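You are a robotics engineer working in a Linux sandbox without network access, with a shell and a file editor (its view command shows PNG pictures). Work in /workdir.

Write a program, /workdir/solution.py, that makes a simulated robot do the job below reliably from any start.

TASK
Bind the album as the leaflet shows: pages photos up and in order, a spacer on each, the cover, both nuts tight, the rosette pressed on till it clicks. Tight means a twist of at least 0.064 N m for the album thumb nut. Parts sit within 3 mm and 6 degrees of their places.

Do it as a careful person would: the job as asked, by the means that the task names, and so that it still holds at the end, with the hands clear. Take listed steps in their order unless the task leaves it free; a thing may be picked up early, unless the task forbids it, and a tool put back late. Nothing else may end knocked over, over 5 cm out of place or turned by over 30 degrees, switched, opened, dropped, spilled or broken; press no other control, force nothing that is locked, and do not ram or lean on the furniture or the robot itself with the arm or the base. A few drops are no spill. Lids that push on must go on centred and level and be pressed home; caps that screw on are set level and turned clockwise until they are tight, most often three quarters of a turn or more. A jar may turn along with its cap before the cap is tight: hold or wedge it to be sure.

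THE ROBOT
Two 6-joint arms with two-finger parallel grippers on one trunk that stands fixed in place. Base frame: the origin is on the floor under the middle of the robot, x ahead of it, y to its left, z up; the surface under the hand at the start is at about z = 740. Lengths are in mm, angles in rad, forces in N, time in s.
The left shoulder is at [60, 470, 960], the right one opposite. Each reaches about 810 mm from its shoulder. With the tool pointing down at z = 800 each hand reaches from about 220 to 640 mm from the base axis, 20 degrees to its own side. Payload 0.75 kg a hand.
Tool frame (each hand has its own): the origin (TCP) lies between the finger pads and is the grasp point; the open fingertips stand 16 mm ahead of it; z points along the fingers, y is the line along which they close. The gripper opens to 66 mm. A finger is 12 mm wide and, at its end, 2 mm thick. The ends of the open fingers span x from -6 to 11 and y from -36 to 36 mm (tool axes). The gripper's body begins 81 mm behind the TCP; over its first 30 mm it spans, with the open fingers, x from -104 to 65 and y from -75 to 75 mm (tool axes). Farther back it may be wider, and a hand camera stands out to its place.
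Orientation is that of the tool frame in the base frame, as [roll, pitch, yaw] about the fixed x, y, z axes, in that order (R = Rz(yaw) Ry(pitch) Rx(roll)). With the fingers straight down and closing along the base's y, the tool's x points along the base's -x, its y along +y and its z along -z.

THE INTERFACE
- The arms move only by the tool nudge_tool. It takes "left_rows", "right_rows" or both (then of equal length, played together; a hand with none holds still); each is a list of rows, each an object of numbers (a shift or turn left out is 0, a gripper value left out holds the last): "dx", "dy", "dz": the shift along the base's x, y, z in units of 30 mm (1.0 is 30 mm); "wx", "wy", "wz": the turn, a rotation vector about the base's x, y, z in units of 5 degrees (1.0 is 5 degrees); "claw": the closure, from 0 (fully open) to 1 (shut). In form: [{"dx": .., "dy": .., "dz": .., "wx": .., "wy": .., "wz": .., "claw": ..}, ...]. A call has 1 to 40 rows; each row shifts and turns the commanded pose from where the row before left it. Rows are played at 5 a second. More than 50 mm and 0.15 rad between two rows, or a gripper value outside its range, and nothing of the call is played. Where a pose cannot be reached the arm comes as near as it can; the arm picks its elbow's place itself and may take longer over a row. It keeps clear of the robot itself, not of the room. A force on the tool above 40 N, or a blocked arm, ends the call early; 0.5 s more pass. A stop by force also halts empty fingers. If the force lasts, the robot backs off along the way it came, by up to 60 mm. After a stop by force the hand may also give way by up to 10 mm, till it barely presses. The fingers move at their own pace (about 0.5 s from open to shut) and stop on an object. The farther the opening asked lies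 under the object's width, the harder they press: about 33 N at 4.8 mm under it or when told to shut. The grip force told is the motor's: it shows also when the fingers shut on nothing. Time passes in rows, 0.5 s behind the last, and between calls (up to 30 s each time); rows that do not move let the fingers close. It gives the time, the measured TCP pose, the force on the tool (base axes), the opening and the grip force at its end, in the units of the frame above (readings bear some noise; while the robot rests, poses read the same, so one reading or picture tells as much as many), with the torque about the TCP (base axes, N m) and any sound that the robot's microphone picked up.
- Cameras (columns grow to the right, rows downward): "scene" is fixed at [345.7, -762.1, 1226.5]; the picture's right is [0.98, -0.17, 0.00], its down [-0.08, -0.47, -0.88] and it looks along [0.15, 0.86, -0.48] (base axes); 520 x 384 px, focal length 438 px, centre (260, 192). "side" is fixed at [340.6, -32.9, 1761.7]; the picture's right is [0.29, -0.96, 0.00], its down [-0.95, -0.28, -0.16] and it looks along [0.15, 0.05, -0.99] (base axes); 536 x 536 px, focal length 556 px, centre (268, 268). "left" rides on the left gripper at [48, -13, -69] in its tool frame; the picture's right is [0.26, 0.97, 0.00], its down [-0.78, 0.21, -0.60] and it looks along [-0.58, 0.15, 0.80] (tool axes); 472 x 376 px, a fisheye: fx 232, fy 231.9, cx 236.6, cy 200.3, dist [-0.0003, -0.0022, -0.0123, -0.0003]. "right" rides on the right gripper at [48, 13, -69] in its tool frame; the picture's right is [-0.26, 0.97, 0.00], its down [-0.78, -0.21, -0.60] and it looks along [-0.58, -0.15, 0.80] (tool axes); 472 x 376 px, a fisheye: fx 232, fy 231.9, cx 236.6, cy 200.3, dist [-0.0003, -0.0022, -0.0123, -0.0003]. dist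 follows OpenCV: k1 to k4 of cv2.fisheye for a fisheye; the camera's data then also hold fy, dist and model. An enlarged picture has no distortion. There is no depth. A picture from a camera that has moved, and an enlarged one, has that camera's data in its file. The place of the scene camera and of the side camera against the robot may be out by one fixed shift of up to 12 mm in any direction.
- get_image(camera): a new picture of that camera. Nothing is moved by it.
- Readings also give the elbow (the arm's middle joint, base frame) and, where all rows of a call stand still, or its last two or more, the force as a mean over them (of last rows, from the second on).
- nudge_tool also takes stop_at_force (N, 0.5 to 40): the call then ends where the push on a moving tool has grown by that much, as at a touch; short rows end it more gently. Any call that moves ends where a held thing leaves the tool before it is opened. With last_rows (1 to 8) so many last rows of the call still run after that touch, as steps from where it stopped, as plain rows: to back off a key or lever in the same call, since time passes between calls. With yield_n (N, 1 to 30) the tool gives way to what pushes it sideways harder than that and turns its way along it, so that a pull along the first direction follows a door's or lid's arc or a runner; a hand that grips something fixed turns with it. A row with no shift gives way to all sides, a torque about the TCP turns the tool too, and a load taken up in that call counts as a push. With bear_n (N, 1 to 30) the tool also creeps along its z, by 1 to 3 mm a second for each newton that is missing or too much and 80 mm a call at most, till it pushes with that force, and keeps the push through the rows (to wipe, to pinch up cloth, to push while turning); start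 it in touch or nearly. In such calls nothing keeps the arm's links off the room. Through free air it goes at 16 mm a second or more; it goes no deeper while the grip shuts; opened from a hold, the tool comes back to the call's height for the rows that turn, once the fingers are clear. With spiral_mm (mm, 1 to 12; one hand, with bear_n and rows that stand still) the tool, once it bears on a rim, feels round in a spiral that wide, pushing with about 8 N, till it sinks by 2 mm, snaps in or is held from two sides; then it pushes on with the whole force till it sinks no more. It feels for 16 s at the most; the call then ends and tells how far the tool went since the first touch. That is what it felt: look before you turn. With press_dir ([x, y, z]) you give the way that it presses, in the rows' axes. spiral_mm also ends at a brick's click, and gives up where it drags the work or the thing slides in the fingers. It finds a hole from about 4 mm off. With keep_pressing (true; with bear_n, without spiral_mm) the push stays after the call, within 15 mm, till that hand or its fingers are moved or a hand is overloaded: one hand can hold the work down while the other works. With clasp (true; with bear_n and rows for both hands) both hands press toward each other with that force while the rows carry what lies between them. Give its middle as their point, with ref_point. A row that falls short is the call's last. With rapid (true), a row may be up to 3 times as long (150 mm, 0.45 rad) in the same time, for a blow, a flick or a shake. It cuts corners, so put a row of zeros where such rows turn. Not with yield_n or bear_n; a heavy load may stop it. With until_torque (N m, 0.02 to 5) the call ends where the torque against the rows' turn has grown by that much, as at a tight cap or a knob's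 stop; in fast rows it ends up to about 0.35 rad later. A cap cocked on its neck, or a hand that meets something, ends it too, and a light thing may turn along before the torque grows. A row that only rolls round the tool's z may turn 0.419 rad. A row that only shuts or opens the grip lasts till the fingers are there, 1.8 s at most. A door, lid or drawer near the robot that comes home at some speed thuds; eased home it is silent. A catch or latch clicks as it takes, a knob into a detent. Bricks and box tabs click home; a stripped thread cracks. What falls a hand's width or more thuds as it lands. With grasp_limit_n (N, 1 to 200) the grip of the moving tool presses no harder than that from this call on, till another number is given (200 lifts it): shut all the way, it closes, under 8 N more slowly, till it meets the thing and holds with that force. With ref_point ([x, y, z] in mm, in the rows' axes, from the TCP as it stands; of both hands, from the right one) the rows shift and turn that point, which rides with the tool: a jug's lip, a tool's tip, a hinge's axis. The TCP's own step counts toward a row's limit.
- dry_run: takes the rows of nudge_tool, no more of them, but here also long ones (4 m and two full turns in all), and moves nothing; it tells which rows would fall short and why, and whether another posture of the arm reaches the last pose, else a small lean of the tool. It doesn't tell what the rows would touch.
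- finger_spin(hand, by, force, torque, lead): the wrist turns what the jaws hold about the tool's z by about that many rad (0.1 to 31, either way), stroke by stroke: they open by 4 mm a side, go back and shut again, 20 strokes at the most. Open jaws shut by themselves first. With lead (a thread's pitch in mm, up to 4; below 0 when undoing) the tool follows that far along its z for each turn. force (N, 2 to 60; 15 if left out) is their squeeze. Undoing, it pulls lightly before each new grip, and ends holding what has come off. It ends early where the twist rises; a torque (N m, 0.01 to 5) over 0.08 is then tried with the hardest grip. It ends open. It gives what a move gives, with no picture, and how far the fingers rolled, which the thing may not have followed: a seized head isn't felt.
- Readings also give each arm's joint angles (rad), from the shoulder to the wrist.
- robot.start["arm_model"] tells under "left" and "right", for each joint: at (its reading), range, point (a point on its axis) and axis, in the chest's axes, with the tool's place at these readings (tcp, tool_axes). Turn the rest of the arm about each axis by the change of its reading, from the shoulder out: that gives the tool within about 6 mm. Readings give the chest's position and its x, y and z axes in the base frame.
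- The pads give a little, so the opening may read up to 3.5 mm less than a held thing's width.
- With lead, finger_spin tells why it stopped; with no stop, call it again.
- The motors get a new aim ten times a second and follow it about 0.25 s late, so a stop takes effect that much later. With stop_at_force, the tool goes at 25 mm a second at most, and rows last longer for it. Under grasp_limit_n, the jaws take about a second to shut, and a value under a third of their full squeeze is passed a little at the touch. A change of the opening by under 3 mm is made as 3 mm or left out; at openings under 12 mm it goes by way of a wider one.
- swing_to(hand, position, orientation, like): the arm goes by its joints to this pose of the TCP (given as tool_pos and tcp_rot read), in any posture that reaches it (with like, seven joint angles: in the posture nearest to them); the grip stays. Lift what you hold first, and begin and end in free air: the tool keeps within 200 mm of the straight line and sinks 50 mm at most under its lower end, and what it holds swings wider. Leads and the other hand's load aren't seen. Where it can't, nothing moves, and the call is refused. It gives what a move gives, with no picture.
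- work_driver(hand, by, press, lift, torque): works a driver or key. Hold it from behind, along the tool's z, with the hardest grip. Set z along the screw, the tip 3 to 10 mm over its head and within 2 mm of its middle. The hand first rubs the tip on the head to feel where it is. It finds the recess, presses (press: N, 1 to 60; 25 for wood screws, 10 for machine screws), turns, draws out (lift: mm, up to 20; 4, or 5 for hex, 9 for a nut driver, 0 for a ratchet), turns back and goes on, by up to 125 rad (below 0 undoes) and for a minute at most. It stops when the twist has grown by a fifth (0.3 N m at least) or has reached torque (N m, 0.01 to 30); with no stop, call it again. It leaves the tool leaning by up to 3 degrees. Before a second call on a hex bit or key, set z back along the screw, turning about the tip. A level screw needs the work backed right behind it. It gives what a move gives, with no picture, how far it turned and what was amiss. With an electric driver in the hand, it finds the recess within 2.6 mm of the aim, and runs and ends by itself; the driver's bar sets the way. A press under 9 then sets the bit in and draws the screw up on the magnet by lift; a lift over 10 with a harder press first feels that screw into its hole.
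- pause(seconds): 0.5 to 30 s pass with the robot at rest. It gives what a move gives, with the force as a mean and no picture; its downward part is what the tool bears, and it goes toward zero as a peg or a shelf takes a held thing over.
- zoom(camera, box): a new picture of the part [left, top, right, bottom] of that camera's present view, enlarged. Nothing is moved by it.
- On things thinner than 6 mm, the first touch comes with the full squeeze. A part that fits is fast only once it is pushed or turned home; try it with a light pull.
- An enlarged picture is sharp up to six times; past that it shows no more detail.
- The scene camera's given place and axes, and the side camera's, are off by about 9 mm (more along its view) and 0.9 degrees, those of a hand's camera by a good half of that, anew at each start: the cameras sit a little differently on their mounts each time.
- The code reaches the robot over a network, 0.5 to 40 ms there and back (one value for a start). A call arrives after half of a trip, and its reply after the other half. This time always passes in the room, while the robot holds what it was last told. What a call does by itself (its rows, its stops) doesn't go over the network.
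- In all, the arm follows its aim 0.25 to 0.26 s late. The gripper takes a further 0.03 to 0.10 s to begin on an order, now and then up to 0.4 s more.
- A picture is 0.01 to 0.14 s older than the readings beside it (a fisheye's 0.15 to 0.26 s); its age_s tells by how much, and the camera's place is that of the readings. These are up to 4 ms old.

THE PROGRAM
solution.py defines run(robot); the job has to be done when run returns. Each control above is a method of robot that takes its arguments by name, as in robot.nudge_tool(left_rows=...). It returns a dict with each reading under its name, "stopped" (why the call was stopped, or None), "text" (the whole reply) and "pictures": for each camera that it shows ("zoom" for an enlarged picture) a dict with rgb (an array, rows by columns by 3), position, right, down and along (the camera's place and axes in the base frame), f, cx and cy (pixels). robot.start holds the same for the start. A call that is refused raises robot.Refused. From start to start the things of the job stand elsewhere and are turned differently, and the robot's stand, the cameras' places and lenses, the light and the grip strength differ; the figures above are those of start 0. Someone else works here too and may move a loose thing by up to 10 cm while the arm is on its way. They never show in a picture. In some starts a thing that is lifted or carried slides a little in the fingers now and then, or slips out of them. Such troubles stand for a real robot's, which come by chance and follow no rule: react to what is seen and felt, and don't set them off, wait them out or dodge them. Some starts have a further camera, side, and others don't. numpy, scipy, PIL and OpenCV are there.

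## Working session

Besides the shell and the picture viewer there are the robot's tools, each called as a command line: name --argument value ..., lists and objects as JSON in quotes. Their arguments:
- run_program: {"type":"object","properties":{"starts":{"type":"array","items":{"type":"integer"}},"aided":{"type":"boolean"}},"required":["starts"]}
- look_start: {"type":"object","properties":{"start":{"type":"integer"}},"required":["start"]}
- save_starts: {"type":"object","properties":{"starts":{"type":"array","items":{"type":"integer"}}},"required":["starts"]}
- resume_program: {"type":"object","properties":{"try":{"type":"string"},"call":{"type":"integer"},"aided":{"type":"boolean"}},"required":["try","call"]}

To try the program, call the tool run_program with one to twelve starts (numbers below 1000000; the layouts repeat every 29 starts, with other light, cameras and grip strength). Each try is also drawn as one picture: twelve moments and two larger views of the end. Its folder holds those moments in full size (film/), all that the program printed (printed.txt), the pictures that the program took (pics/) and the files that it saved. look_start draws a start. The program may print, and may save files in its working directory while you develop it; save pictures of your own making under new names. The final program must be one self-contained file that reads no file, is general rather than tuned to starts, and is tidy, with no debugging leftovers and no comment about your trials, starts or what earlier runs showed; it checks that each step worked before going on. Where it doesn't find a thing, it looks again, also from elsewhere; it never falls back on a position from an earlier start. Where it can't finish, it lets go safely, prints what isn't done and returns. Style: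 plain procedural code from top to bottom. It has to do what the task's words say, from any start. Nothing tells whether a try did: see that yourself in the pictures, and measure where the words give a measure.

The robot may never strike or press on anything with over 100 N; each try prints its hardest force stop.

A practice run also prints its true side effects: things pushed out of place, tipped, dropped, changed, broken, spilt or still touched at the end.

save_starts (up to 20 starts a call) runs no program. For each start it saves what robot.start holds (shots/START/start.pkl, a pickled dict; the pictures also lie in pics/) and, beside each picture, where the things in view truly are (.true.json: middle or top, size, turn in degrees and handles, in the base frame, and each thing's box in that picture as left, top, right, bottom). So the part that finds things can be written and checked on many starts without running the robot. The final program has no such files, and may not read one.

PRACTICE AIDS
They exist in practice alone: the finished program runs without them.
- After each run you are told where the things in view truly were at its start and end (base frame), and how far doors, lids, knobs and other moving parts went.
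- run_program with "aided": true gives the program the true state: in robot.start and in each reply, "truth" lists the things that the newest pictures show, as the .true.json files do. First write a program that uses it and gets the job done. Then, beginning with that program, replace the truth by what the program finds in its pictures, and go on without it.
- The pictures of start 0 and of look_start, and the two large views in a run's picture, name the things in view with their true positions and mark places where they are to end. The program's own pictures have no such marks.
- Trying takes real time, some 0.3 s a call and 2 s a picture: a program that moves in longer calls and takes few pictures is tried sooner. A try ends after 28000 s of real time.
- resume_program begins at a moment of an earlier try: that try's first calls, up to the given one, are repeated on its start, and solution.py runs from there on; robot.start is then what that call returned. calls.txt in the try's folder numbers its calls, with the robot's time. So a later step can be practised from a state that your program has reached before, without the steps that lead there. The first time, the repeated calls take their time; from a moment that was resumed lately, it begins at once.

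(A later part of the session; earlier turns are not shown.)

```bash
cd /workdir && cat b_see.py c_plan.py
```

```text
# ---------------------------------------------------------- finding things

COLOURS = {'red': (190, 46, 58), 'cream': (214, 197, 160), 'green': (102, 135, 87), 'pink': (222, 150, 152),
           'blue': (62, 86, 130), 'tan': (200, 162, 110), 'grey': (62, 56, 50)}


def circle(x, y, z, radius, count):
    angles = np.linspace(0, 2 * np.pi, count, endpoint=False)
    out = np.stack([np.cos(angles), np.sin(angles), 0 * angles], -1)
    return [x, y, z] + radius * out, np.cross(UP, out)


def card(half, thick, zones, holes_y=20, height=None, turns=1, squeeze=20):
    """A flat part: x runs along it, y toward its spine, z up from its underside."""
    x, y = half
    lines = segments(*[((-s * (x - 4), -s * y, thick), (s * (x - 4), -s * y, thick), 4) for s in (1, -1)],
                     *[((s * x, -s * (y - 2), thick), (s * x, s * (y - 2), thick), 2) for s in (1, -1)])
    holes = [circle(side * POST_X, holes_y, thick, 2.9, 10) for side in (1, -1) if holes_y is not None]
    return SimpleNamespace(half=np.array(half, float), height=height or thick, zones=zones, turns=turns, round=False,
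                           edges=[np.concatenate(part) for part in zip(lines, *holes)], holes_y=holes_y, squeeze=squeeze,
                           slack=1, thick=thick)


def disc(radius, height, colour, slack, *rims):
    return SimpleNamespace(half=np.array([radius, radius], float), height=height, turns=24, round=True, squeeze=15,
                           zones=[(colour, (radius, -radius, radius), None)], slack=slack, thick=rims[0][1],
                           edges=[np.concatenate(part) for part in zip(*(circle(0, 0, z, r, 40) for r, z in rims))])


def page(colour):
    return card((60, 28), 2, [(colour, (60, -28, 28), (46, -21.5, 7))], height=5)


KINDS = {colour + ' page': page(colour) for colour in PAGE_ORDER} | {
    'spacer': card((60, 8), 3, [('tan', (60, -8, 8), None)], holes_y=0, turns=2, squeeze=28),
    'front cover': card((61, 29), 3, [('red', (61, 10.5, 29), None), ('grey', (61, -29, 10.5), None)], height=8,
                        squeeze=26),
    'back cover': card((61, 29), 3, [('grey', (61, -29, 29), None)], holes_y=None, height=POST_TOP),
    'nut': disc(9, 11.5, 'brass', 1, (8.5, 11.5)),
    'rosette': disc(15, 12, 'red', 1.8, (14.7, 6), (5.3, 10.5))}


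def likeness(rgb, colour, on_board):
    """How much each pixel looks like a colour, in light or in shade."""
    if colour == 'brass':
        red, green, blue = np.moveaxis(rgb, -1, 0)
        yellow = np.clip(((2 * green - red - blue) / (green + 40) - 0.08) / 0.08, 0, 1) * (red > 0.97 * green)
        return np.maximum(yellow, on_board & (green > 0.95 * red) & (green > 190))
    ratio = np.log((np.maximum(rgb, 0) + 3) / np.add(COLOURS[colour], 3))
    level = ratio.mean(-1)
    hue = np.linalg.norm(ratio - level[..., None], axis=-1) / (0.33 if colour in ('red', 'blue') else 0.17)
    own = np.exp(-hue ** 4) * (level > (-0.95 if colour == 'cream' else -1.4)) * (level < 0.5)
    if colour == 'tan':
        level = np.nan_to_num(level, nan=-3)
        own *= ~on_board | (level - ndimage.grey_opening(level, 13) > 0.22)
    return own


def stencil(kind, zone, yaw):
    """Weights that add up a colour inside a zone of a part and take off that around it."""
    reach = (np.hypot(*kind.half) + 8) // PIXEL * PIXEL
    u, v = np.mgrid[-reach:reach + 1:PIXEL, -reach:reach + 1:PIXEL]
    x, y = u * np.cos(yaw) + v * np.sin(yaw), v * np.cos(yaw) - u * np.sin(yaw)

    def outside(half, low, high):
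        return np.hypot(x, y) - half if kind.round else np.maximum(abs(x) - half, np.maximum(low - y, y - high))

    distance = outside(*zone[1])
    if zone[2]:
        distance = np.maximum(distance, -outside(*zone[2]))
    inner, outer = np.clip(-distance / PIXEL, 0, 1), np.clip(distance / PIXEL, 0, 1) * (distance < 8)
    return (inner / inner.sum() - 1.4 * outer / outer.sum()).astype(np.float32)


def search(view, kind, plane, reach, any_turn=True):
    """Poses near plane, and level with it, at which a view shows a kind of thing: (score, pose), best first."""
    span = (reach + np.hypot(*kind.half) + 8) // PIXEL * PIXEL
    u, v = np.mgrid[-span:span + 1:PIXEL, -span:span + 1:PIXEL]
    points = np.stack([u, v, 0 * u + kind.thick], -1)
    rgb = sample(cv2.GaussianBlur(view.rgb, (5, 5), 1), view.picture, view.board @ plane, points)
    place, unseen = apply(plane, points), np.isnan(rgb[..., 0])
    on_board = (abs(place[..., :2]) < BOARD_HALF + 3).all(-1) & (place[..., 2] < 16)
    maps = [np.where(unseen, 0.3, likeness(rgb, zone[0], on_board)).astype(np.float32) for zone in kind.zones]
    yaws = [0] if kind.round else np.radians(np.arange(0, 360 / kind.turns, 6) if any_turn else np.arange(-8, 9, 4))
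    scores = np.array([np.mean([cv2.filter2D(own, -1, stencil(kind, zone, yaw))
                                for own, zone in zip(maps, kind.zones)], 0) for yaw in yaws])
    best, found = scores.max(0) * (np.hypot(u, v) <= reach), []
    while best.max() > 0.3 and len(found) < 8:
        at = np.unravel_index(best.argmax(), best.shape)
        pose = flat(u[at], v[at], 0, yaws[scores[(slice(None), *at)].argmax()])
        found.append((best[at], plane @ pose))
        best[(abs(apply(inv(pose), points)[..., :2]) < 1.6 * kind.half + 4).all(-1)] = 0
    return found


def contrast(view, kind):
    """The image that edges are looked for in. For flat parts hue counts most, as prints and shadows change little of it."""
    image = np.log(np.maximum(view.rgb, 0) + 25)
    return image if kind.round else 4 * image - 3 * image.mean(2, keepdims=True)


def edge_strength(view, image, kind, poses):
    """The mean contrast across a thing's edges, for each of some poses."""
    points, along = kind.edges
    spots = np.array([points + np.cross(along, UP) * side + along * step for side in (-1, 1) for step in (-0.7, 0.7)])
    values = sample(image, view.picture, view.board, np.array([apply(pose, spots) for pose in poses]))
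    strength = np.minimum(np.linalg.norm(values[:, 2:].mean(1) - values[:, :2].mean(1), axis=-1), 0.6)
    return np.nansum(strength, 1) / (np.isfinite(strength).sum(1) + 1)


def fit_edges(view, image, kind, pose, lift, tilt):
    """Fits a thing's edges, its height free by about lift mm and its tilt by tilt rad.

    Returns the pose and the share of the edges in view that lie where they should."""
    points, along = kind.edges
    across, guess = np.cross(along, UP), np.zeros(7)
    spread = np.diag(np.r_[4, 4, lift, np.broadcast_to(tilt, 2), 1e-4 if kind.round else 0.06, 0.2] ** 2)

    def pose_of(p):
        return view.board @ pose @ frame(rot(p[3:6]) * np.r_[1 + p[6] / kind.half, 1], p[:3])

    for reach in (4, 2.5, 1.5, 1.2):
        offsets = np.arange(-reach, reach + 0.01, 0.2)
        values = profiles(image, view.picture, pose_of(guess), points, along, across, offsets, 0.8)
        seen = np.isfinite(values).all((1, 2))
        slope = np.linalg.norm(ndimage.gaussian_filter1d(values, 1.5, axis=1, order=1, mode='nearest'), axis=-1)
        offset, height = peaks(slope * np.exp(-0.3 * (offsets / reach) ** 2), offsets)
        ok = seen & (height > (0.015 if kind.round else 0.02))
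        if ok.sum() < 10:
            return pose, 0
        guess, _, miss = fit_lines(view.picture, pose_of, np.zeros(7), spread, guess, points[ok], along[ok],
                                   (points + across * offset[:, None])[ok], 0.5)
    return pose @ frame(rot(guess[3:6]), guess[:3]), (abs(miss) < kind.slack).sum() / seen.sum()


def refine(view, kind, guesses, lift, tilt, slide=12):
    """The best fit of a thing's edges from some guesses; a flat part may be off lengthwise by slide mm."""
    image, fits = contrast(view, kind), []
    for guess in guesses:
        if not kind.round:
            slid = [guess @ flat(x, 0, 0) for x in range(-slide, slide + 1)]
            guess = slid[edge_strength(view, image, kind, slid).argmax()]
        fits.append(fit_edges(view, image, kind, guess, lift, tilt))
    poses, qualities = zip(*fits)
    return fits[(edge_strength(view, image, kind, poses) * qualities).argmax()]


def find_brass(view, place):
    """The middle of the tip of a post or of the stud, looked for near a place: (place, score)."""
    plane = flat(*place)
    camera = inv(view.board @ plane)[:3, 3]
    points = np.moveaxis(np.mgrid[-12:12.1:0.2, -12:12.1:0.2, 0:1][..., 0], 0, -1)
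    red, green, blue = np.moveaxis(sample(view.rgb, view.picture, view.board @ plane, points), -1, 0) + 8
    glare = ndimage.binary_dilation((green > 205) & (green > 0.96 * red) & (green > 1.05 * blue), iterations=4)
    brass = np.maximum(np.clip((green / blue - 1.45) / 0.35, 0, 1), glare)
    patch = points[25:-25, 25:-25, :2]
    distances = [np.linalg.norm(patch - camera[:2] * depth / (camera[2] + depth), axis=-1) - radius
                 for depth, radius in [(0, 1.8)] + [(depth, 2.4) for depth in range(2, 20)]]
    inner, outer = np.min(distances[:4], 0) < 0, (np.min(distances[:4], 0) < 1.5) & (np.min(distances, 0) > 0)
    weights = (inner / inner.sum() - outer / outer.sum()).astype(np.float32)
    scores = cv2.matchTemplate(np.nan_to_num(brass, nan=0.2).astype(np.float32), weights, cv2.TM_CCORR)
    at = np.unravel_index(scores.argmax(), scores.shape)
    return apply(plane, np.r_[(np.array(at) - 25) * 0.2, 0]), scores[at]


# ---------------------------------------------------------------- planning

def base_pose(arm):
    """Pose of the robot's base in the board's frame."""
    return frame(rot(arm.calib[3:6]), arm.calib[:3])


def floor_under(pose):
    return 0.0 if (abs(pose[:2, 3]) < BOARD_HALF).all() else TABLE


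def obstacles(but):
    """Boxes (pose, half sizes, top) round all that stands up from the board, but for one thing."""
    boxes = [(thing.pose, thing.kind.half, thing.pose[2, 3] + thing.kind.height)
             for thing in world.things if thing is not but and thing.pose is not None and not thing.bound]
    boxes += world.rails + [(world.jig, (69, 38), 8), (np.eye(4), BOARD_HALF, -2)]
    boxes += [(world.album, (61, 29), world.stack + 5)]
    boxes += [(world.album @ flat(side * POST_X, POST_Y, 0), (9, 9), POST_TOP + 8) for side in (1, -1)]
    return np.array([inv(box[0]) for box in boxes]), np.array([box[1] for box in boxes]), np.array([b[2] for b in boxes])


def intrusion(points, boxes, margin):
    """How deep points reach into the boxes, widened by a margin."""
    poses, halves, tops = boxes
    local = np.einsum('bij,pj->bpi', poses[:, :2, :3], points) + poses[:, None, :2, 3]
    depth = np.minimum((halves[:, None] + margin - abs(local)).min(2), 3 * (tops[:, None] + 1 - points[:, 2]))
    return max(depth.max(), 0)


def crowding(arm, tip, opening, boxes):
    """How deep the hand would reach into things. What lies off the board's sides counts as a wall."""
    body = [[x, y, -95] for x in (-104, -60, 0, 65) for y in (-22, 22)] + [[-20, y, -95] for y in (-75, 75)]
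    points = apply(tip, np.concatenate(finger_points(opening, [0, 5, 10, 18, 30, 45, 60, 80]) + [body]))
    free = np.maximum(BOARD_HALF + (10, 60), abs(tip[:2, 3]) + 26)
    beyond = np.max([points[:, 0] - free[0], abs(points[:, 1]) - free[1], base_pose(arm)[0, 3] + 200 - points[:, 0]], 0)
    return max(intrusion(points, boxes, 5), np.minimum(beyond, 92 - points[:, 2]).max())


def strain(arm, tip):
    """How awkward a pose is for an arm; infinite where the arm cannot take it."""
    q = joints_for(arm, tip)
    room = np.minimum(q - arm.limits[:, 0], arm.limits[:, 1] - q)
    if room[1] < 0.025 or room[2] < 0.2 or room[[3, 5]].min() < 0.1 or q[4] < 0.1:
        return np.inf
    return (max(0.2 - room[1], 0) / 0.08) ** 2 + (max(0.35 - q[4], 0) / 0.12) ** 2 + (q[5] > 0)


def easiest(place, leans):
    """The arm, and its pose, that puts its fingertips at a place with the least strain."""
    options = [(arm, leaning(place, yaw, lean)) for arm in world.arms.values() for lean in leans
               for yaw in np.radians(np.arange(-60, 61, 10))]
    return min(options, key=lambda option: strain(*option) + option[0].parked + abs(heading(option[1])))


def round_grasp(post, yaw, lean, offset=0):
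    """Where the fingertips go to turn a nut on a post."""
    dip = 4.9 * np.sin(np.radians(lean))
    return flat(*post[:2], POST_TOP - 3, yaw) @ leaning([offset + 1.2 * dip, 0, dip], 0, lean)


def stroke_yaws(arm, post, lean):
    """The longest clockwise run of yaws, up to a quarter turn, through which a hand can go round a post."""
    best, run = [], []
    for yaw in np.radians(np.arange(141, -142, -3)):
        run = run + [yaw] if strain(arm, round_grasp(post, yaw, lean)) < 4.6 else []
        best = max(best, run, key=len)
    return best[max(len(best) - 31, 0) // 2:][:31]


def opening_for(kind):
    return min(2 * kind.half[1] + 14, 66)


def grasp_pose(kind, pose, hold):
    """Where the fingertips go to take a thing that lies at a pose, with a hold of (lean, offset, turn)."""
    lean, offset, turn = hold
    floor, dip = floor_under(pose @ flat(offset, 0, 0)), 4.9 * np.sin(np.radians(lean))
    lowest = 2.5 if kind.round else max(-3, floor + 0.3 - pose[2, 3])
    return pose @ leaning([offset + 0.6 * dip * kind.round, 0, lowest + dip], turn, lean)


def holds(kind):
    """The ways to hold a kind of thing, each with what speaks against it."""
    return {(lean, offset, turn): ((lean - 31) / 14) ** 2 + (max(lean - 37, 0) / 4) ** 2 + (offset / 22) ** 2
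            for lean in LEANS for offset in ((0,) if kind.round else (0, -12, -24, -34))
            for turn in ((0, np.pi) if kind.turns == 1 else (0,))}


def best_turn(arm, kind, pose, hold, boxes):
    """Of the poses in which a thing looks the same, the easiest for a hold: (cost, pose)."""
    options = []
    for yaw in np.arange(kind.turns) * 2 * np.pi / kind.turns:
        turned = pose @ flat(0, 0, 0, yaw)
        tip = grasp_pose(kind, turned, hold)
        cost = strain(arm, tip)
        if cost < np.inf and boxes:
            cost += crowding(arm, tip, opening_for(kind), boxes) ** 2 / 3
        options.append((cost + 0.2 * abs(heading(tip)), turned))
    return min(options, key=lambda option: option[0])


def free_spots(kind, boxes):
    """Bare places between the arms where a thing can be put down flat."""
    base = base_pose(world.arms['left'])
    cover = np.mgrid[-1:1:21j, -1:1:9j, 0:1].reshape(3, -1).T * np.r_[kind.half, 0]
    edge, spots = -BOARD_HALF[0], []
    for yaw in (0,) if kind.round else (0, -0.45, 0.45, -0.9, 0.9):
        length = abs(apply(flat(0, 0, 0, yaw), cover)[:, 0]).max()
        for x in edge + np.array([35, 65, 95, 130, -length - 12, -length - 40]):
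            for y in base[1, 3] + np.arange(-120, 121, 12 if yaw == 0 and not kind.round else 24):
                spot = flat(x, y, 0 if x > edge else TABLE, yaw)
                if not intrusion(apply(spot, cover), boxes, 9):
                    spots.append(spot)
    return spots


def plan(thing, cost_at_goal, set_down=False):
    """Chooses the arm and the hold for a thing, and a spot to leave it at where one arm cannot do all.

    cost_at_goal(arm, hold) tells how awkward the work at the album would be. Returns (arm, hold, pose, spot)."""
    kind, boxes, options = thing.kind, obstacles(thing), holds(thing.kind)
    takes, gives = [], []
    for arm in world.arms.values():
        for hold, cost in options.items():
            take, pose = best_turn(arm, kind, thing.pose, hold, boxes)
            takes.append((cost + take, arm, hold, pose))
            gives.append(cost_at_goal(arm, hold))
    best = min(((take[0] + give + 100 * set_down, *take[1:], None) for take, give in zip(takes, gives)),
               key=lambda option: option[0])
    if best[0] > HANDOVER:
        firsts = sorted(takes, key=lambda take: take[0])[:4]
        seconds = sorted(((give + options[take[2]], *take[1:3]) for take, give in zip(takes, gives)),
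                         key=lambda second: second[0])[:4]
        for spot in free_spots(kind, boxes):
            later = HANDOVER + (spot[2, 3] < 0) + min(cost + best_turn(arm, kind, spot, hold, boxes)[0]
                                                      for cost, arm, hold in seconds)
            for cost, arm, hold, pose in firsts:
                if cost + later < best[0]:
                    put, turned = best_turn(arm, kind, spot, hold, boxes)
                    best = min(best, (cost + later + put, arm, hold, pose, turned), key=lambda option: option[0])
    print('  plan', thing.name, round(best[0], 1), best[1].name, best[2], np.degrees(heading(best[3])).round(), None if best[4] is None else (best[4][:3, 3].round(), np.degrees(heading(best[4])).round()))
    if best[0] == np.inf:
        raise Trouble('the %s is out of reach' % thing.name)
    return best[1:]
```

```bash
cd /workdir && cat d_work.py
```

```text
# ------------------------------------------------------------ looking round

def park(arm):
    if not arm.parked:
        travel(arm, base_pose(arm) @ leaning([320, arm.side * 290, BOARD_HEIGHT + 110], 0, 5), 100, opening=66)
        arm.parked = True


def call_up(arm):
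    """Gives one arm the whole board."""
    for other in world.arms.values():
        if other is not arm:
            park(other)
    arm.parked = False


def covers(pose, thing, margin=3):
    return (abs(apply(inv(thing.pose), pose[:3, 3])[:2]) < thing.kind.half + margin).all()


def settled(view, kind, pose):
    """A fitted pose, moved along the line of sight onto what the thing lies on, and level unless clearly not."""
    place, eye = pose[:3, 3], inv(view.board)[:3, 3]
    if not kind.round:
        if pose[2, 2] < np.cos(0.07):
            return pose
        return flat(*place[:2], place[2] if place[2] > floor_under(pose) + 2.5 else floor_under(pose), heading(pose))
    for _ in range(2):
        beyond = (abs(place[:2]) - BOARD_HALF).max()
        floor = 0 if beyond < -1 else TABLE if beyond > kind.half[0] + 1 else ASKEW
        if world.album is not None and (abs(apply(inv(world.album), place)[:2]) < (61, 29)).all():
            floor = world.stack
        place = place + (place + kind.thick * UP - eye) * (floor - place[2]) / (place[2] + kind.thick - eye[2])
    return flat(*place[:2], floor, heading(pose))


def take_stock(view, anywhere=False):
    """Looks for all things whose place is not known; if anywhere, also aslant and on top of others."""
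    for name, kind in KINDS.items():
        for height in (5, 18, 32) if anywhere else (5 * (not kind.round and name != 'back cover'),):
            missing = [thing for thing in world.things if thing.kind is kind and thing.pose is None]
            for score, pose in search(view, kind, flat(*inv(view.board)[:2, 3], height), 330) if missing else ():
                others = [thing for thing in world.things if thing.pose is not None and covers(pose, thing)]
                if not missing or score < 0.45 - 0.1 * anywhere or (abs(pose[:2, 3]) > BOARD_HALF + (150, 110)).any():
                    continue
                if others and not anywhere:
                    continue
                pose, quality = refine(view, kind, [pose], 3 + 3 * anywhere, 0.03 + 0.1 * anywhere)
                twin = any(thing.kind is kind and np.linalg.norm(gap(thing.pose, pose)[:2]) < 9 for thing in others)
                print('  found', name, round(score, 2), round(quality, 2), pose[:3, 3].round(1), np.degrees(heading(pose)).round(), twin)
                if quality > 0.86 - 0.1 * (anywhere and not kind.round) and not twin:
                    missing.pop(0).pose = settled(view, kind, pose)


def survey():
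    """Looks from one place after another till every thing has been seen."""
    for anywhere in (False, True):
        for x, y, lean in ((380, 260, 40), (540, 240, 33), (380, -50, 40), (380, -290, 40), (540, -280, 33),
                           (280, -120, 25), (300, -340, 20), (300, 120, 25), (500, -60, 33)):
            if all(thing.pose is not None for thing in world.things):
                return
            arm = world.arms['left' if y > 0 else 'right']
            poses = [base_pose(arm) @ leaning([x, y, BOARD_HEIGHT + 160 - 30 * anywhere], yaw, lean - less)
                     for yaw in (0, -0.3, -0.6) for less in (0, 10, 20)]
            call_up(arm)
            travel(arm, next(pose for pose in poses if strain(arm, pose) < 3), 160, opening=66)
            take_stock(look(arm), anywhere)
    if any(thing.pose is None for thing in world.things):
        raise Trouble('not found: ' + ', '.join(thing.name for thing in world.things if thing.pose is None))


def look_for(arm, thing):
    """Looks from above for a thing that has fallen or been moved near where the hand is."""
    arm.held = thing.pose = None
    grip(arm, 66)
    for height in (90, 140):
        if thing.pose is None:
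            tip = tip_pose(arm)
            travel(arm, raised(tip, max(height - tip[2, 3], 0)), height)
            view = look(arm)
            take_stock(view)
            take_stock(view, anywhere=True)


def sight(view, thing):
    """Finds a thing in a close view. False if it is no longer about where it was."""
    guesses = [pose for _, pose in search(view, thing.kind, thing.pose, 20, False)[:2]]
    pose, quality = refine(view, thing.kind, guesses, 3, 0.04) if guesses else (None, 0)
    print('  sight', thing.name, round(quality, 2), (gap(thing.pose, pose) * K).round(1) if guesses else '')
    if quality > 0.7:
        thing.pose = settled(view, thing.kind, pose)
    return quality > 0.7


# ------------------------------------------------------ taking and leaving

def holding(arm, kind):
    return abs(arm.opening - 2 * kind.half[1] + 1) < 4


def pick(arm, thing, hold):
    """Takes a thing, if it still lies where it was last seen."""
    kind = thing.kind
    call_up(arm)
    travel(arm, raised(grasp_pose(kind, thing.pose, hold), 22), opening=66)
    if not sight(look(arm), thing):
        look_for(arm, thing)
        return False
    goal = grasp_pose(kind, thing.pose, hold)
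    glide(arm, raised(goal, 6), opening=opening_for(kind))
    for _ in range(3):
        glide(arm, goal, 3, free=False)
        miss = gap(tip_pose(arm), goal)
        if miss[2] > -1.3 and np.linalg.norm(miss[:2]) < 2.5:
            break
    grip(arm, 0, kind.squeeze)
    print('  pick', thing.name, (miss * K).round(1), (gap(tip_pose(arm), goal) * K).round(1), arm.opening)
    if not holding(arm, kind):
        grip(arm, opening_for(kind))
        return False
    x, _, z = apply(inv(thing.pose @ flat(0, 0, 0, hold[2])), tip_pose(arm)[:3, 3])
    arm.held = arm.taken = inv(flat(0, 0, 0, hold[2]) @ leaning([x, 0, z], 0, hold[0]))
    world.in_hand = thing
    return True


def measure_hold(arm, thing):
    """Looks how the thing sits in the fingers, in which it may have pivoted. False if it is not there as it should be."""
    kind = thing.kind
    if not holding(arm, kind):
        return False
    view = world.view = look(arm)
    if kind.round:
        pose, quality = refine(view, kind, [view.tip @ arm.held], 0.3, 0.015)
    else:
        guesses = [view.tip @ frame(rot([0, pivot, 0]), 0) @ arm.held for pivot in np.linspace(-0.24, 0.24, 7)]
        pose, quality = refine(view, kind, guesses, 1, (0.015, 0.03))
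    print('  hold', round(quality, 2), (gap(np.eye(4), inv(view.tip @ arm.held) @ pose) * K).round(1), arm.opening)
    if quality < (0.35 if kind.round else 0.68):
        return False
    arm.held = inv(view.tip) @ pose
    return True


def lowest_finger(tip):
    return apply(tip, [[-4.9, 0, 0], [4.9, 0, 0]])[:, 2].min()


def let_go(arm, thing, pose):
    """Lowers the held thing till it or the fingers are just above a level pose, and opens them."""
    goal = pose @ inv(arm.held)
    goal = raised(goal, max(pose[2, 3] - lowest_finger(goal), 0) + 1)
    if goal[2, 3] < tip_pose(arm)[2, 3] - 1:
        glide(arm, goal, free=False)
    print('  release', (gap(pose, tip_pose(arm) @ arm.held) * K).round(1))
    grip(arm, min(2 * thing.kind.half[1] + 8, 66))
    arm.held, thing.pose = None, pose


def put_down(arm, thing, spot):
    """Leaves the held thing at a spot; if it has slipped out, looks where it lies."""
    arm.held = arm.taken
    if holding(arm, thing.kind):
        travel(arm, raised(spot @ inv(arm.held), 14))
    if holding(arm, thing.kind):
        let_go(arm, thing, spot)
    else:
        look_for(arm, thing)


# ---------------------------------------------------------------- the stack

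def layer_pose(kind, height):
    """Where a flat part belongs when its underside is at this height."""
    return world.album @ flat(0, POST_Y - kind.holes_y, height)


def lower_onto(arm, thing, goal, depth, sway=False):
    """Rehearses the way down to just over a pose of the held thing, then goes depth mm past that pose.

    Returns where the thing has got to, or None if it is not held properly."""
    bias = come_down(arm, raised(goal, 6) @ inv(arm.held))
    print('  above', (gap(goal, tip_pose(arm) @ arm.held) * K).round(1))
    if measure_hold(arm, thing):
        come_down(arm, raised(goal, 6) @ inv(arm.held), bias, 6 + depth, sway)
        if measure_hold(arm, thing):
            print('  in', sway, (gap(goal, tip_pose(arm) @ arm.held) * K).round(1))
            return tip_pose(arm) @ arm.held
    return None


def at_posts(kind, pose):
    """Of a flat part's two holes: the greater height, and the greater distance from the nearest post."""
    holes = apply(inv(world.album) @ pose, [[side * POST_X, kind.holes_y, 0] for side in (1, -1)])
    return holes[:, 2].max(), np.hypot(abs(holes[:, 0]) - POST_X, holes[:, 1] - POST_Y).max()


def thread(arm, thing, turn):
    """Brings the held part's holes over the posts and lowers it onto their tips. True once it is on both."""
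    kind = thing.kind
    travel(arm, layer_pose(kind, POST_TOP + 16) @ turn @ inv(arm.held))
    for dx, dy in ((0, 0), (0, 0), (0, 0), (0, 1), (0, -1), (1, 0), (-1, 0)):
        goal = flat(dx, dy, 0) @ layer_pose(kind, POST_TOP) @ turn
        if not measure_hold(arm, thing) or strain(arm, goal @ inv(arm.held)) > 20:
            return False
        reached = lower_onto(arm, thing, goal, 5, np.random.rand() < 0.5)
        if reached is None:
            return False
        height, miss = at_posts(kind, reached)
        if height < POST_TOP - 1.8 and miss < 3:
            return True
        glide(arm, raised(tip_pose(arm), 16))
    return False


def work_down(arm, thing, turn):
    """Works a threaded part past the ledges under the posts' threads, and leaves it on the stack."""
    kind = thing.kind
    for _ in range(3):
        wriggle(arm, layer_pose(kind, max(LEDGE - 4.5, world.stack - 1)) @ turn @ inv(arm.held))
        if not measure_hold(arm, thing):
            break
        print('  down', np.round(at_posts(kind, tip_pose(arm) @ arm.held), 1), (gap(layer_pose(kind, 0) @ turn, tip_pose(arm) @ arm.held) * K).round(1))
        if at_posts(kind, tip_pose(arm) @ arm.held)[0] < LEDGE - 0.9:
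            return let_go(arm, thing, layer_pose(kind, max(world.stack, 7)) @ turn)
        glide(arm, layer_pose(kind, LEDGE + 2.5) @ turn @ inv(arm.held), 3, free=False)
    let_go(arm, thing, layer_pose(kind, LEDGE + 2.5) @ turn)


def follow_album(view):
    """Takes the album's place from the tips of its posts, where both show."""
    (far, first), (near, second) = (find_brass(view, post_place(side)) for side in (1, -1))
    print('  posts', round(first, 2), round(second, 2), apply(inv(world.album), [far, near])[:, :2].round(1).tolist())
    shifts = np.array([far - post_place(1), near - post_place(-1)])
    if min(first, second) > 0.65 and abs(shifts).max() < 2.2 and np.linalg.norm(shifts[0] - shifts[1]) < 1.8:
        seen = flat(*(far + near)[:2] / 2, 0, np.arctan2(*(far - near)[1::-1])) @ flat(0, -POST_Y, 0)
        world.album = shifted(world.album, 0.5 * gap(world.album, seen))


def lies_flat(view, kind):
    """Whether a view shows a flat part on the stack, rather than caught on a post's ledge or tip."""
    guesses = [layer_pose(kind, world.stack)]
    for high in (LEDGE, POST_TOP):
        guesses += [layer_pose(kind, high - drop / 2) @ frame(rot([0, side * drop / 2 / POST_X, 0]), 0)
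                    for drop in np.arange(0, 0.85 * (high - world.stack), 6) for side in (1, -1)]
    pose, quality = refine(view, kind, guesses, 1, (0.01, 0.02), slide=1)
    height, miss = at_posts(kind, pose)
    spine = np.moveaxis(np.mgrid[-56:57:2, -6:7:2, 0:1][..., 0], 0, -1) + [0, kind.holes_y, kind.thick]
    colour = np.mean(likeness(sample(view.rgb, view.picture, view.board @ pose, spine), kind.zones[0][0], np.False_) > 0.3)
    print('  seated', round(quality, 2), round(colour, 2), round(height - world.stack, 1), round(miss, 1), (gap(guesses[0], pose) * K).round(1))
    return quality > 0.6 and colour > 0.4 and height < world.stack + 2.8 and miss < 3


def rub_down(kind):
    """Wriggles shut fingertips down between the posts, to free a part that has caught."""
    top = world.stack + kind.thick
    arm, pose = easiest(apply(world.album, [5, POST_Y, top]), (25, 31, 36))
    pose = raised(pose, top - lowest_finger(pose))
    call_up(arm)
    travel(arm, raised(pose, POST_TOP + 14 - top), opening=0)
    glide(arm, raised(pose, POST_TOP - world.stack))
    wriggle(arm, raised(pose, -2), 0.6)
    print('  rub', (gap(pose, tip_pose(arm)) * K).round(1))
    glide(arm, raised(pose, POST_TOP + 14 - top), 10)


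def settle_layer(arm, kind):
    """Checks, seen aslant, that a flat part lies flat on the stack, and rubs it down if it does not."""
    for attempt in range(4):
        if attempt:
            rub_down(kind)
        call_up(arm)
        travel(arm, world.album @ leaning([-20, 20 + 45 * arm.side, 62], 0, 38), 50, opening=0)
        view = look(arm)
        follow_album(view)
        if lies_flat(view, kind):
            return True
    return False


def stack_up(thing):
    """Threads one flat part onto the posts."""
    kind, seat = thing.kind, layer_pose(thing.kind, world.stack + 4)
    for _ in range(6):
        arm, hold = fetch(thing, lambda arm, hold: best_turn(arm, kind, seat, hold, None)[0])
        turn = inv(seat) @ best_turn(arm, kind, seat, hold, None)[1]
        if not thread(arm, thing, turn):
            put_down(arm, thing, thing.pose)
            continue
        work_down(arm, thing, turn)
        if settle_layer(arm, kind):
            thing.bound, thing.pose = True, layer_pose(kind, world.stack)
            world.stack += kind.thick
            return
        look_for(arm, thing)
    raise Trouble('the %s could not be threaded' % thing.name)


def fetch(thing, cost_at_goal):
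    """Gets a thing into the hand that is to fit it, handing it over where need be: (arm, hold)."""
    for _ in range(8):
        survey()
        arm, hold, thing.pose, spot = plan(thing, cost_at_goal, set_down=thing.kind.round and thing.pose[2, 3] == ASKEW)
        if pick(arm, thing, hold):
            if spot is None:
                return arm, hold
            put_down(arm, thing, spot)
    raise Trouble('the %s could not be picked up' % thing.name)


# ----------------------------------------------------------------- the nuts

def post_place(side):
    return apply(world.album, [side * POST_X, POST_Y, POST_TOP])


def circling(arm, post, turn, sink, step):
    """Motor aims that carry the hand clockwise round a post, step rad a row, bearing down by sink mm."""
    tip = tip_pose(arm)
    tip = raised(tip @ flat(0, apply(inv(tip), post)[1], 0), -sink)
    path = [joints_for(arm, flat(*post, -angle) @ flat(*-post) @ tip) for angle in np.linspace(0, max(turn, 0.05), 12)]
    return aims_for(arm, spaced(arm, [arm.q] + path[1:], 30, step))[0]


def twist_in(arm, reply):
    """The twist against a clockwise turn, from the torque on the wrist's last joint."""
    axis = forward(arm, arm.q)[:3, 2]
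    return np.array(reply[arm.name + '_torque']) @ axis / axis[2]


def start_nut(arm, thing, side, lean):
    """Sets the held nut on a post and gives it its first turn. Returns the post's place, or None."""
    yaws = stroke_yaws(arm, post_place(side), lean)
    travel(arm, flat(*post_place(side), yaws[0]) @ flat(-28, 0, 18) @ inv(arm.held))
    if not measure_hold(arm, thing):
        return None
    post, score = find_brass(world.view, post_place(side))
    print('  post', round(score, 2), (post - post_place(side)).round(1), len(yaws))
    post = post if score > 0.65 else post_place(side)
    glide(arm, flat(*post, yaws[0]) @ flat(0, 0, 20) @ inv(arm.held), 10)
    for _ in range(5):
        reached = lower_onto(arm, thing, flat(*post, yaws[0]), 4)
        if reached is None:
            return None
        if np.linalg.norm(reached[:2, 3] - post[:2]) < 1.5:
            aims = circling(arm, post, yaws[0] - yaws[-1], 3, 0.06)
            r = play(arm, aims, [None] * len(aims))
            print('  started', (tip_pose(arm) @ arm.held)[:3, 3] - post, nut_truth(r))
            arm.held = None
            return post
        glide(arm, raised(tip_pose(arm), 16))
    return None


def find_nut_on(arm, post, turned):
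    """Opens the fingers and looks at the nut between them. Returns the post's place under it, or None."""
    grip(arm, 32)
    swing(arm, arm.q - hang(arm, arm.q)[0])
    foot = flat(*post[:2], max(POST_TOP - 1.5 - PITCH * turned / (2 * np.pi), world.stack))
    view = look(arm)
    pose, quality = refine(view, KINDS['nut'], [foot], 0.5, 0.01)
    print('  nut', round(quality, 2), (gap(foot, pose) * K).round(1), refine(view, KINDS['nut'], [foot], 4, 0.01)[0][2, 3].round(1), round(turned / 6.283, 2), nut_truth(REC[-1][2]))
    return np.r_[pose[:2, 3], POST_TOP] if quality > 0.5 else None


def grasp_anew(arm, post, yaws, lean):
    """Opens the fingers, goes back round the nut to the first of the yaws and grips it hard."""
    back = [yaw for yaw in yaws[:0:-1] if yaw > heading(tip_pose(arm))] + [yaws[0]]
    path = [joints_for(arm, round_grasp(post, yaw, lean)) for yaw in back]
    aims = [arm.aim] + aims_for(arm, spaced(arm, [arm.q] + path, 30, 0.14))[0]
    play(arm, aims + aims[-1:] * 2, [28] * (len(aims) + 1) + [10], grasp_limit_n=200)
    print('   shut', (gap(round_grasp(post, yaws[0], lean), tip_pose(arm)) * K).round(0)[:3], arm.opening, end='')
    return holding(arm, KINDS['nut'])


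def feel_twist(arm, post):
    """Turns the nut on in small steps. Returns a twist that at least three of them have met."""
    aims = circling(arm, post, 0.42, 1, 0.028)
    twists = [twist_in(arm, play(arm, aims[k:k + 3], [None] * 3)) for k in range(0, len(aims) - 2, 3)]
    print('  feel', np.round(twists, 2), nut_truth(REC[-1][2]))
    return sorted(twists)[-3]


def run_down(arm, post, lean):
    """Turns a nut that sits on its post, stroke by stroke, till it is tight. False if it comes off."""
    turned, loose, strokes = 0, [0.0], 0
    while turned < 11 * 2 * np.pi and strokes < 160:
        stopped = not arm.sure
        if strokes % 8 == 0 or stopped:
            post = find_nut_on(arm, post, turned)
            if post is None:
                return False
            yaws = stroke_yaws(arm, post, lean)
        strokes += 1
        if not grasp_anew(arm, post, yaws, lean):
            arm.sure = False
            continue
        start = heading(tip_pose(arm))
        if turned > 4 * 2 * np.pi and stopped or turned > 6.5 * 2 * np.pi:
            if feel_twist(arm, post) - np.median(loose) > TIGHT and holding(arm, KINDS['nut']):
                return True
        aims = circling(arm, post, heading(tip_pose(arm)) - yaws[-1], *((3, 0.06) if turned < 2 else (1, 0.11)))
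        options = {'until_torque': 0.1} if turned > 4 * 2 * np.pi else {}
        reply = play(arm, aims, [None] * len(aims), **options)
        loose.append(twist_in(arm, reply))
        turned += start - heading(tip_pose(arm))
        print('  turn', np.degrees(start - heading(tip_pose(arm))).round(), round(loose[-1], 2), reply['clock'], nut_truth(reply))
    raise Trouble('a nut does not get tight')


def screw_on(thing, side):
    """Screws a nut down tight on the far or the near post."""
    def cost_at_goal(arm, hold):
        count = len(stroke_yaws(arm, post_place(side), hold[0]))
        return 80 / count if count > 6 else np.inf

    for _ in range(6):
        arm, hold = fetch(thing, cost_at_goal)
        post = start_nut(arm, thing, side, hold[0])
        if post is None:
            put_down(arm, thing, thing.pose)
        elif run_down(arm, post, hold[0]):
            grip(arm, 32)
            thing.bound, thing.pose = True, flat(*post[:2], world.stack)
            return
        else:
            look_for(arm, thing)
    raise Trouble('a nut could not be screwed on')


# -------------------------------------------------------------- the rosette

def press(arm, seat, lean):
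    """Puts two fingertips on the rosette, beside its pearl, and bears down harder and harder till it snaps."""
    tip = seat @ leaning([5, 0, 10 + 4.9 * np.sin(np.radians(lean))], 0, lean)
    glide(arm, raised(tip, 12), opening=13)
    bias = come_down(arm, raised(tip, 7))
    come_down(arm, raised(tip, 7), bias, 8)
    rest, height = arm.aim, tip_pose(arm)[2, 3]
    print('  touch', (gap(tip, tip_pose(arm)) * K).round(1))
    levers = np.array([height - tip_pose(arm, arm.q + 1e-3 * e)[2, 3] for e in np.eye(6)])
    for force in (8, 13, 18, 22, 26, 29, 32, 35):
        if world.snapped:
            break
        reply = play(arm, [rest + levers * force / STIFFNESS] * 3, [None] * 3)
        print('  press', force, reply[arm.name + '_force'], (gap(tip, tip_pose(arm)) * K).round(1), nut_truth(reply))
        if reply['stopped'] or reply[arm.name + '_force'][2] > 29:
            break
    play(arm, [rest] * 2, [None] * 2)
    glide(arm, raised(tip, 22), 8, free=False)


def set_on_stud(arm, thing, seat):
    """Leaves the held rosette on the stud. Returns its pose there, or None if it is not on it."""
    travel(arm, seat @ flat(-32, 0, 22) @ inv(arm.held))
    if not measure_hold(arm, thing):
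        return None
    stud, score = find_brass(world.view, seat[:3, 3] + 5 * UP)
    print('  stud', round(score, 2), (stud - seat[:3, 3]).round(1))
    if score > 0.65:
        seat = flat(*stud[:2], seat[2, 3], heading(seat))
    glide(arm, raised(seat, 22) @ inv(arm.held), 10)
    for _ in range(4):
        reached = lower_onto(arm, thing, raised(seat, 6), 6)
        if reached is None:
            return None
        if world.snapped or reached[2, 3] < seat[2, 3] + 3 and np.linalg.norm(gap(seat, reached)[:2]) < 2.5:
            grip(arm, 38)
            arm.held = None
            glide(arm, raised(tip_pose(arm), 14), 4, free=False)
            return seat
        glide(arm, raised(tip_pose(arm), 16))
    return None


def press_on(thing):
    """Sets the rosette on the cover's stud and presses it home."""
    kind, stud = thing.kind, world.album @ flat(0, STUD_Y, world.stack)
    for _ in range(6):
        arm, hold = fetch(thing, lambda arm, hold: best_turn(arm, kind, stud, hold, None)[0])
        world.snapped = False
        seat = set_on_stud(arm, thing, best_turn(arm, kind, stud, hold, None)[1])
        if seat is None:
            put_down(arm, thing, thing.pose)
            continue
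        for _ in range(3):
            if not world.snapped:
                press(arm, seat, hold[0])
            thing.pose = seat
            travel(arm, raised(grasp_pose(kind, seat, hold), 22), 50, opening=66)
            if not sight(look(arm), thing) or np.linalg.norm(gap(seat, thing.pose)[:2]) > 3:
                break
            if world.snapped:
                thing.bound = True
                return
        look_for(arm, thing)
    raise Trouble('the rosette could not be pressed on')


# ------------------------------------------------------------------ the job

def prepare():
    """Calibrates both arms, finds all parts and takes a close look at the back cover."""
    set_up(world.arms['right'])
    park(world.arms['right'])
    set_up(world.arms['left'])
    survey()
    for thing in world.things[1:12]:
        x, y = (52, 24) if thing.name == 'spacer' else (30, 20)
        world.rails += [(thing.pose @ flat(side * x, 0, 0), (2, y), 7) for side in (1, -1)]
    spacers = [thing for thing in world.things if thing.name == 'spacer']
    for thing, pose in zip(spacers, sorted((thing.pose for thing in spacers), key=lambda pose: abs(pose[1, 3]))):
        thing.pose = pose
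    back, arm = world.things[0], world.arms['left']
    world.jig = back.pose
    for _ in range(4):
        survey()
        back.pose = flat(*back.pose[:2, 3], 0, np.arctan(np.tan(heading(back.pose))))
        call_up(arm)
        travel(arm, back.pose @ leaning([-10, 10, 60], -0.4, 36))
        if sight(look(arm), back):
            back.bound, world.album = True, flat(*back.pose[:2, 3], 0, heading(back.pose))
            return
        look_for(arm, back)
    raise Trouble('the back cover could not be made out')


def assemble():
    *layers, far_nut, near_nut, rosette = world.things[1:]
    for thing in layers:
        if not thing.bound:
            stack_up(thing)
    if not far_nut.bound:
        screw_on(far_nut, 1)
    if not near_nut.bound:
        screw_on(near_nut, -1)
    press_on(rosette)


def withdraw():
    """Puts back what a hand still holds, and takes both hands away."""
    for arm in world.arms.values():
        if arm.held is not None:
            put_down(arm, world.in_hand, world.in_hand.pose)
        if arm.seen_at is not None:
            grip(arm, max(arm.opening, 40))
            park(arm)


def run(robot):
    world.robot = robot
    world.arms = {name: make_arm(robot.start, name) for name in ('right', 'left')}
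    names = ['back cover'] + [name for colour in PAGE_ORDER for name in (colour + ' page', 'spacer')]
    world.things = [SimpleNamespace(name=name, kind=KINDS[name], pose=None, bound=False)
                    for name in names + ['front cover', 'nut', 'nut', 'rosette']]
    note(robot.start)
    try:
        prepare()
        assemble()
    except (Trouble, robot.Refused) as trouble:
        print('Stopped:', trouble)
    withdraw()
    left = [thing.name for thing in world.things[1:] if not thing.bound]
    print('Not done: ' + ', '.join(left) if left else 'The album is bound.')
```

```bash
cd /workdir && cat dbg.py lib.py st.py t34.py t42.py build.sh; nproc; free -g
```

```text
import pickle, time, traceback, copy, os
np.set_printoptions(suppress=True, linewidth=200, precision=2)
K = np.array([1, 1, 1, 1000, 1000, 1000])
REC, VIEWS, STATES, T0 = [], [], {}, time.time()


class Proxy:
    def __init__(s, robot):
        s.r = robot; s.start = robot.start; s.Refused = robot.Refused; s.n = 0

    def __getattr__(s, k):
        f = getattr(s.r, k)
        def g(**kw):
            r = f(**kw); s.n += 1
            REC.append((k, kw, r))
            t = r.get('text', '')
            extra = [l for l in t.split('\n') if l and not l.startswith(('left_', 'right_', 'chest', 'clock', 'left joints', 'right joints', 'truth'))]
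            extra = [l for l in extra if not l.startswith('stops so far')]
            if extra and k not in ('get_image', 'zoom'):
                print('   [call %d %s] %s' % (s.n, k, ' | '.join(extra)[:300]))
            return r
        return g


def checkpoint(tag):
    d = {k: v for k, v in vars(world).items() if k not in ('robot', 'view')}
    STATES[world.robot.n] = pickle.dumps(d)
    print('CHECKPOINT', tag, 'call', world.robot.n, 'real', round(time.time() - T0))


def _wrap(name):
    f = globals()[name]
    def g(*a, **kw):
        r = f(*a, **kw); checkpoint(name + ' ' + getattr(a[0], 'name', '') if a else name); return r
    globals()[name] = g


for _n in ('prepare', 'stack_up', 'screw_on', 'press_on'):
    if _n in globals(): _wrap(_n)
_locate, _refine = locate, refine
def locate(arm, picture):
    v = _locate(arm, picture); v.n = world.robot.n; v.arm = arm.name; v.fits = []; VIEWS.append(v); return v
def refine(view, kind, pose, *a, **kw):
    r = _refine(view, kind, pose, *a, **kw)
    if hasattr(view, 'fits'): view.fits.append(([n for n in KINDS if KINDS[n] is kind][0], pose, a, r))
    return r


_run = run
def run(robot):
    t0 = time.time()
    p = Proxy(robot)
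    try:
        if 'RESUME' in globals():
            vars(world).update(pickle.loads(pickle.load(open('/workdir/runs/%s/states.pkl' % RESUME[0], 'rb'))[RESUME[3] if len(RESUME) > 3 else RESUME[1]]))
            world.robot = p; p.n = RESUME[1]
            for t in world.things: t.kind = KINDS[t.name]
            if len(RESUME) > 3:
                note(robot.start)
                for a in world.arms.values(): a.sure = False; a.aim = a.q - hang(a, a.q)[0]
            globals()[RESUME[2]]()
        else:
            _run(p)
    except Exception:
        print(traceback.format_exc()[-900:])
    print('calls', p.n, 'real', round(time.time() - t0), time.strftime('%H:%M', time.gmtime(t0)), time.strftime('%H:%M'), '\n' + '.' * 1500)
    for v in VIEWS: v.rgb = v.rgb.astype(np.float16)
    pickle.dump(dict(start=robot.start, rec=REC, views=VIEWS), open('rec.pkl', 'wb'))
    pickle.dump(STATES, open('states.pkl', 'wb'))


def nut_truth(r):
    t = [t for t in r.get('truth', []) if ('nut' in t['name'] or 'rosette' in t['name']) and t['centre'][2] > 770]
    c = [t for t in r.get('truth', []) if 'back cover' in t['name']]
    return ' '.join('%s %d %d |' % (np.array(t['centre'], int), t['yaw'], t['tilt']) for t in t + c)
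import pickle,time,sys
exec(open('/workdir/a_core.py').read()+open('/workdir/b_see.py').read()+open('/workdir/c_plan.py').read())
from mont import mont
np.set_printoptions(suppress=True,linewidth=200,precision=2)
K=np.array([1,1,1,1000,1000,1000])
def rect(v,pose,hx,hy,res=.25):
    xs=np.arange(hx,-hx-1e-6,-res);ys=np.arange(hy,-hy-1e-6,-res)
    P=np.stack(np.broadcast_arrays(xs[:,None],ys[None,:],0.),-1)
    return np.nan_to_num(sample(v.rgb,v.picture,v.board@pose,P)).clip(0,255).astype(np.uint8)
def draw(v,kind,pose,res=.25,m=12):
    z=kind.edges[0][0,2];hx,hy=kind.half+m
    I=rect(v,pose@flat(0,0,z),hx,hy,res)
    cam=inv(v.board@pose)[:3,3]
    for p in kind.edges[0]:
        p=cam+(p-cam)*(z-cam[2])/(p[2]-cam[2]);I[int(round((hx-p[0])/res)),int(round((hy-p[1])/res))]=(0,255,255)
    return I
def old(run):
    X=pickle.load(open(f'runs/{run}/rec.pkl','rb'))['extra'];g={}
    for e in X:
        v=e[2]
        if not hasattr(v,'locked'): continue
        raw=v.picture['rgb'].astype(np.float32)
        g.setdefault(e[1],np.nansum(v.rgb,(0,1))/raw.sum((0,1)))
        v.rgb=without_fingers(SimpleNamespace(opening=v.opening,mount=inv(v.tip)@inv(v.board)),v.picture,raw*g[e[1]])
    return [e for e in X if hasattr(e[2],'locked')]
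def load(run):
    X=pickle.load(open(f'runs/{run}/rec.pkl','rb'))
    for v in X['views']: v.rgb=v.rgb.astype(np.float32)
    return X,{v.n:v for v in X['views']}
import re,sys,glob,numpy as np
ent={True:[],False:[]};down=[]
for f in sorted(glob.glob('runs/%s_*/printed.txt'%sys.argv[1])):
    L=open(f,errors='ignore').read().splitlines();out='';name=''
    for i,l in enumerate(L):
        if l.startswith('  plan'): name=l.split()[1]
        if name in('nut','rosette'): continue
        if l.startswith('  in '):
            nxt=[m for m in L[i+1:i+4] if not m.startswith(('  hold','   [call'))]
            ok=bool(nxt) and nxt[0].startswith('  down')
            sw='True' in l; out+=('S' if sw else 'P') if ok else ('s' if sw else 'p'); ent[sw].append(ok)
        if l.startswith('  down'): out+='d' 
        if l.startswith('  rub'): out+='R'
        if l.startswith('  pick'): out+='^'
        if l.startswith('CHECKPOINT stack'): out+=' '
    print(f.split('/')[1],out)
print({k:(len(v),np.mean(v)) for k,v in ent.items() if v})
from lib import *
run,a,b=sys.argv[1],int(sys.argv[2]),int(sys.argv[3])
X=pickle.load(open(f'runs/{run}/rec.pkl','rb'))
hand=sys.argv[4] if len(sys.argv)>4 else 'left'
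for n in range(a,b+1):
    k,kw,r=X['rec'][n-1]
    if 'clock' not in r: continue
    T=[t for t in r.get('truth',[]) if ('back cover' in t['name'] or t['centre'][2]>760) and 'basket' not in t['name']]
    print(n,k[:5],len(kw.get(hand+'_rows',[])),r['clock'],np.array(r[hand+'_tool_pos']),np.array(r[hand+'_force']),r[hand+'_opening'],' | '.join('%s %s %s %s %s'%(t['name'][:6],np.array(t['centre'],int),int(t['yaw']),t['tilt'],np.array(t['foot_top_z'],int)) for t in T))
from lib import *
run=sys.argv[1]
X,V=load(run)
ims=[cv2.resize(V[int(n)].picture['rgb'],None,fx=1.5,fy=1.5,interpolation=cv2.INTER_CUBIC) for n in sys.argv[2:]]
mont(ims,min(3,len(ims)),'v/a.png',sys.argv[2:])
#!/bin/bash
cat "$@" dbg.py > solution.py; python3 -m py_compile solution.py
2
               total        used        free      shared  buff/cache   available
Mem:               3           0           3           0           0           3
Swap:              0           0           0
```

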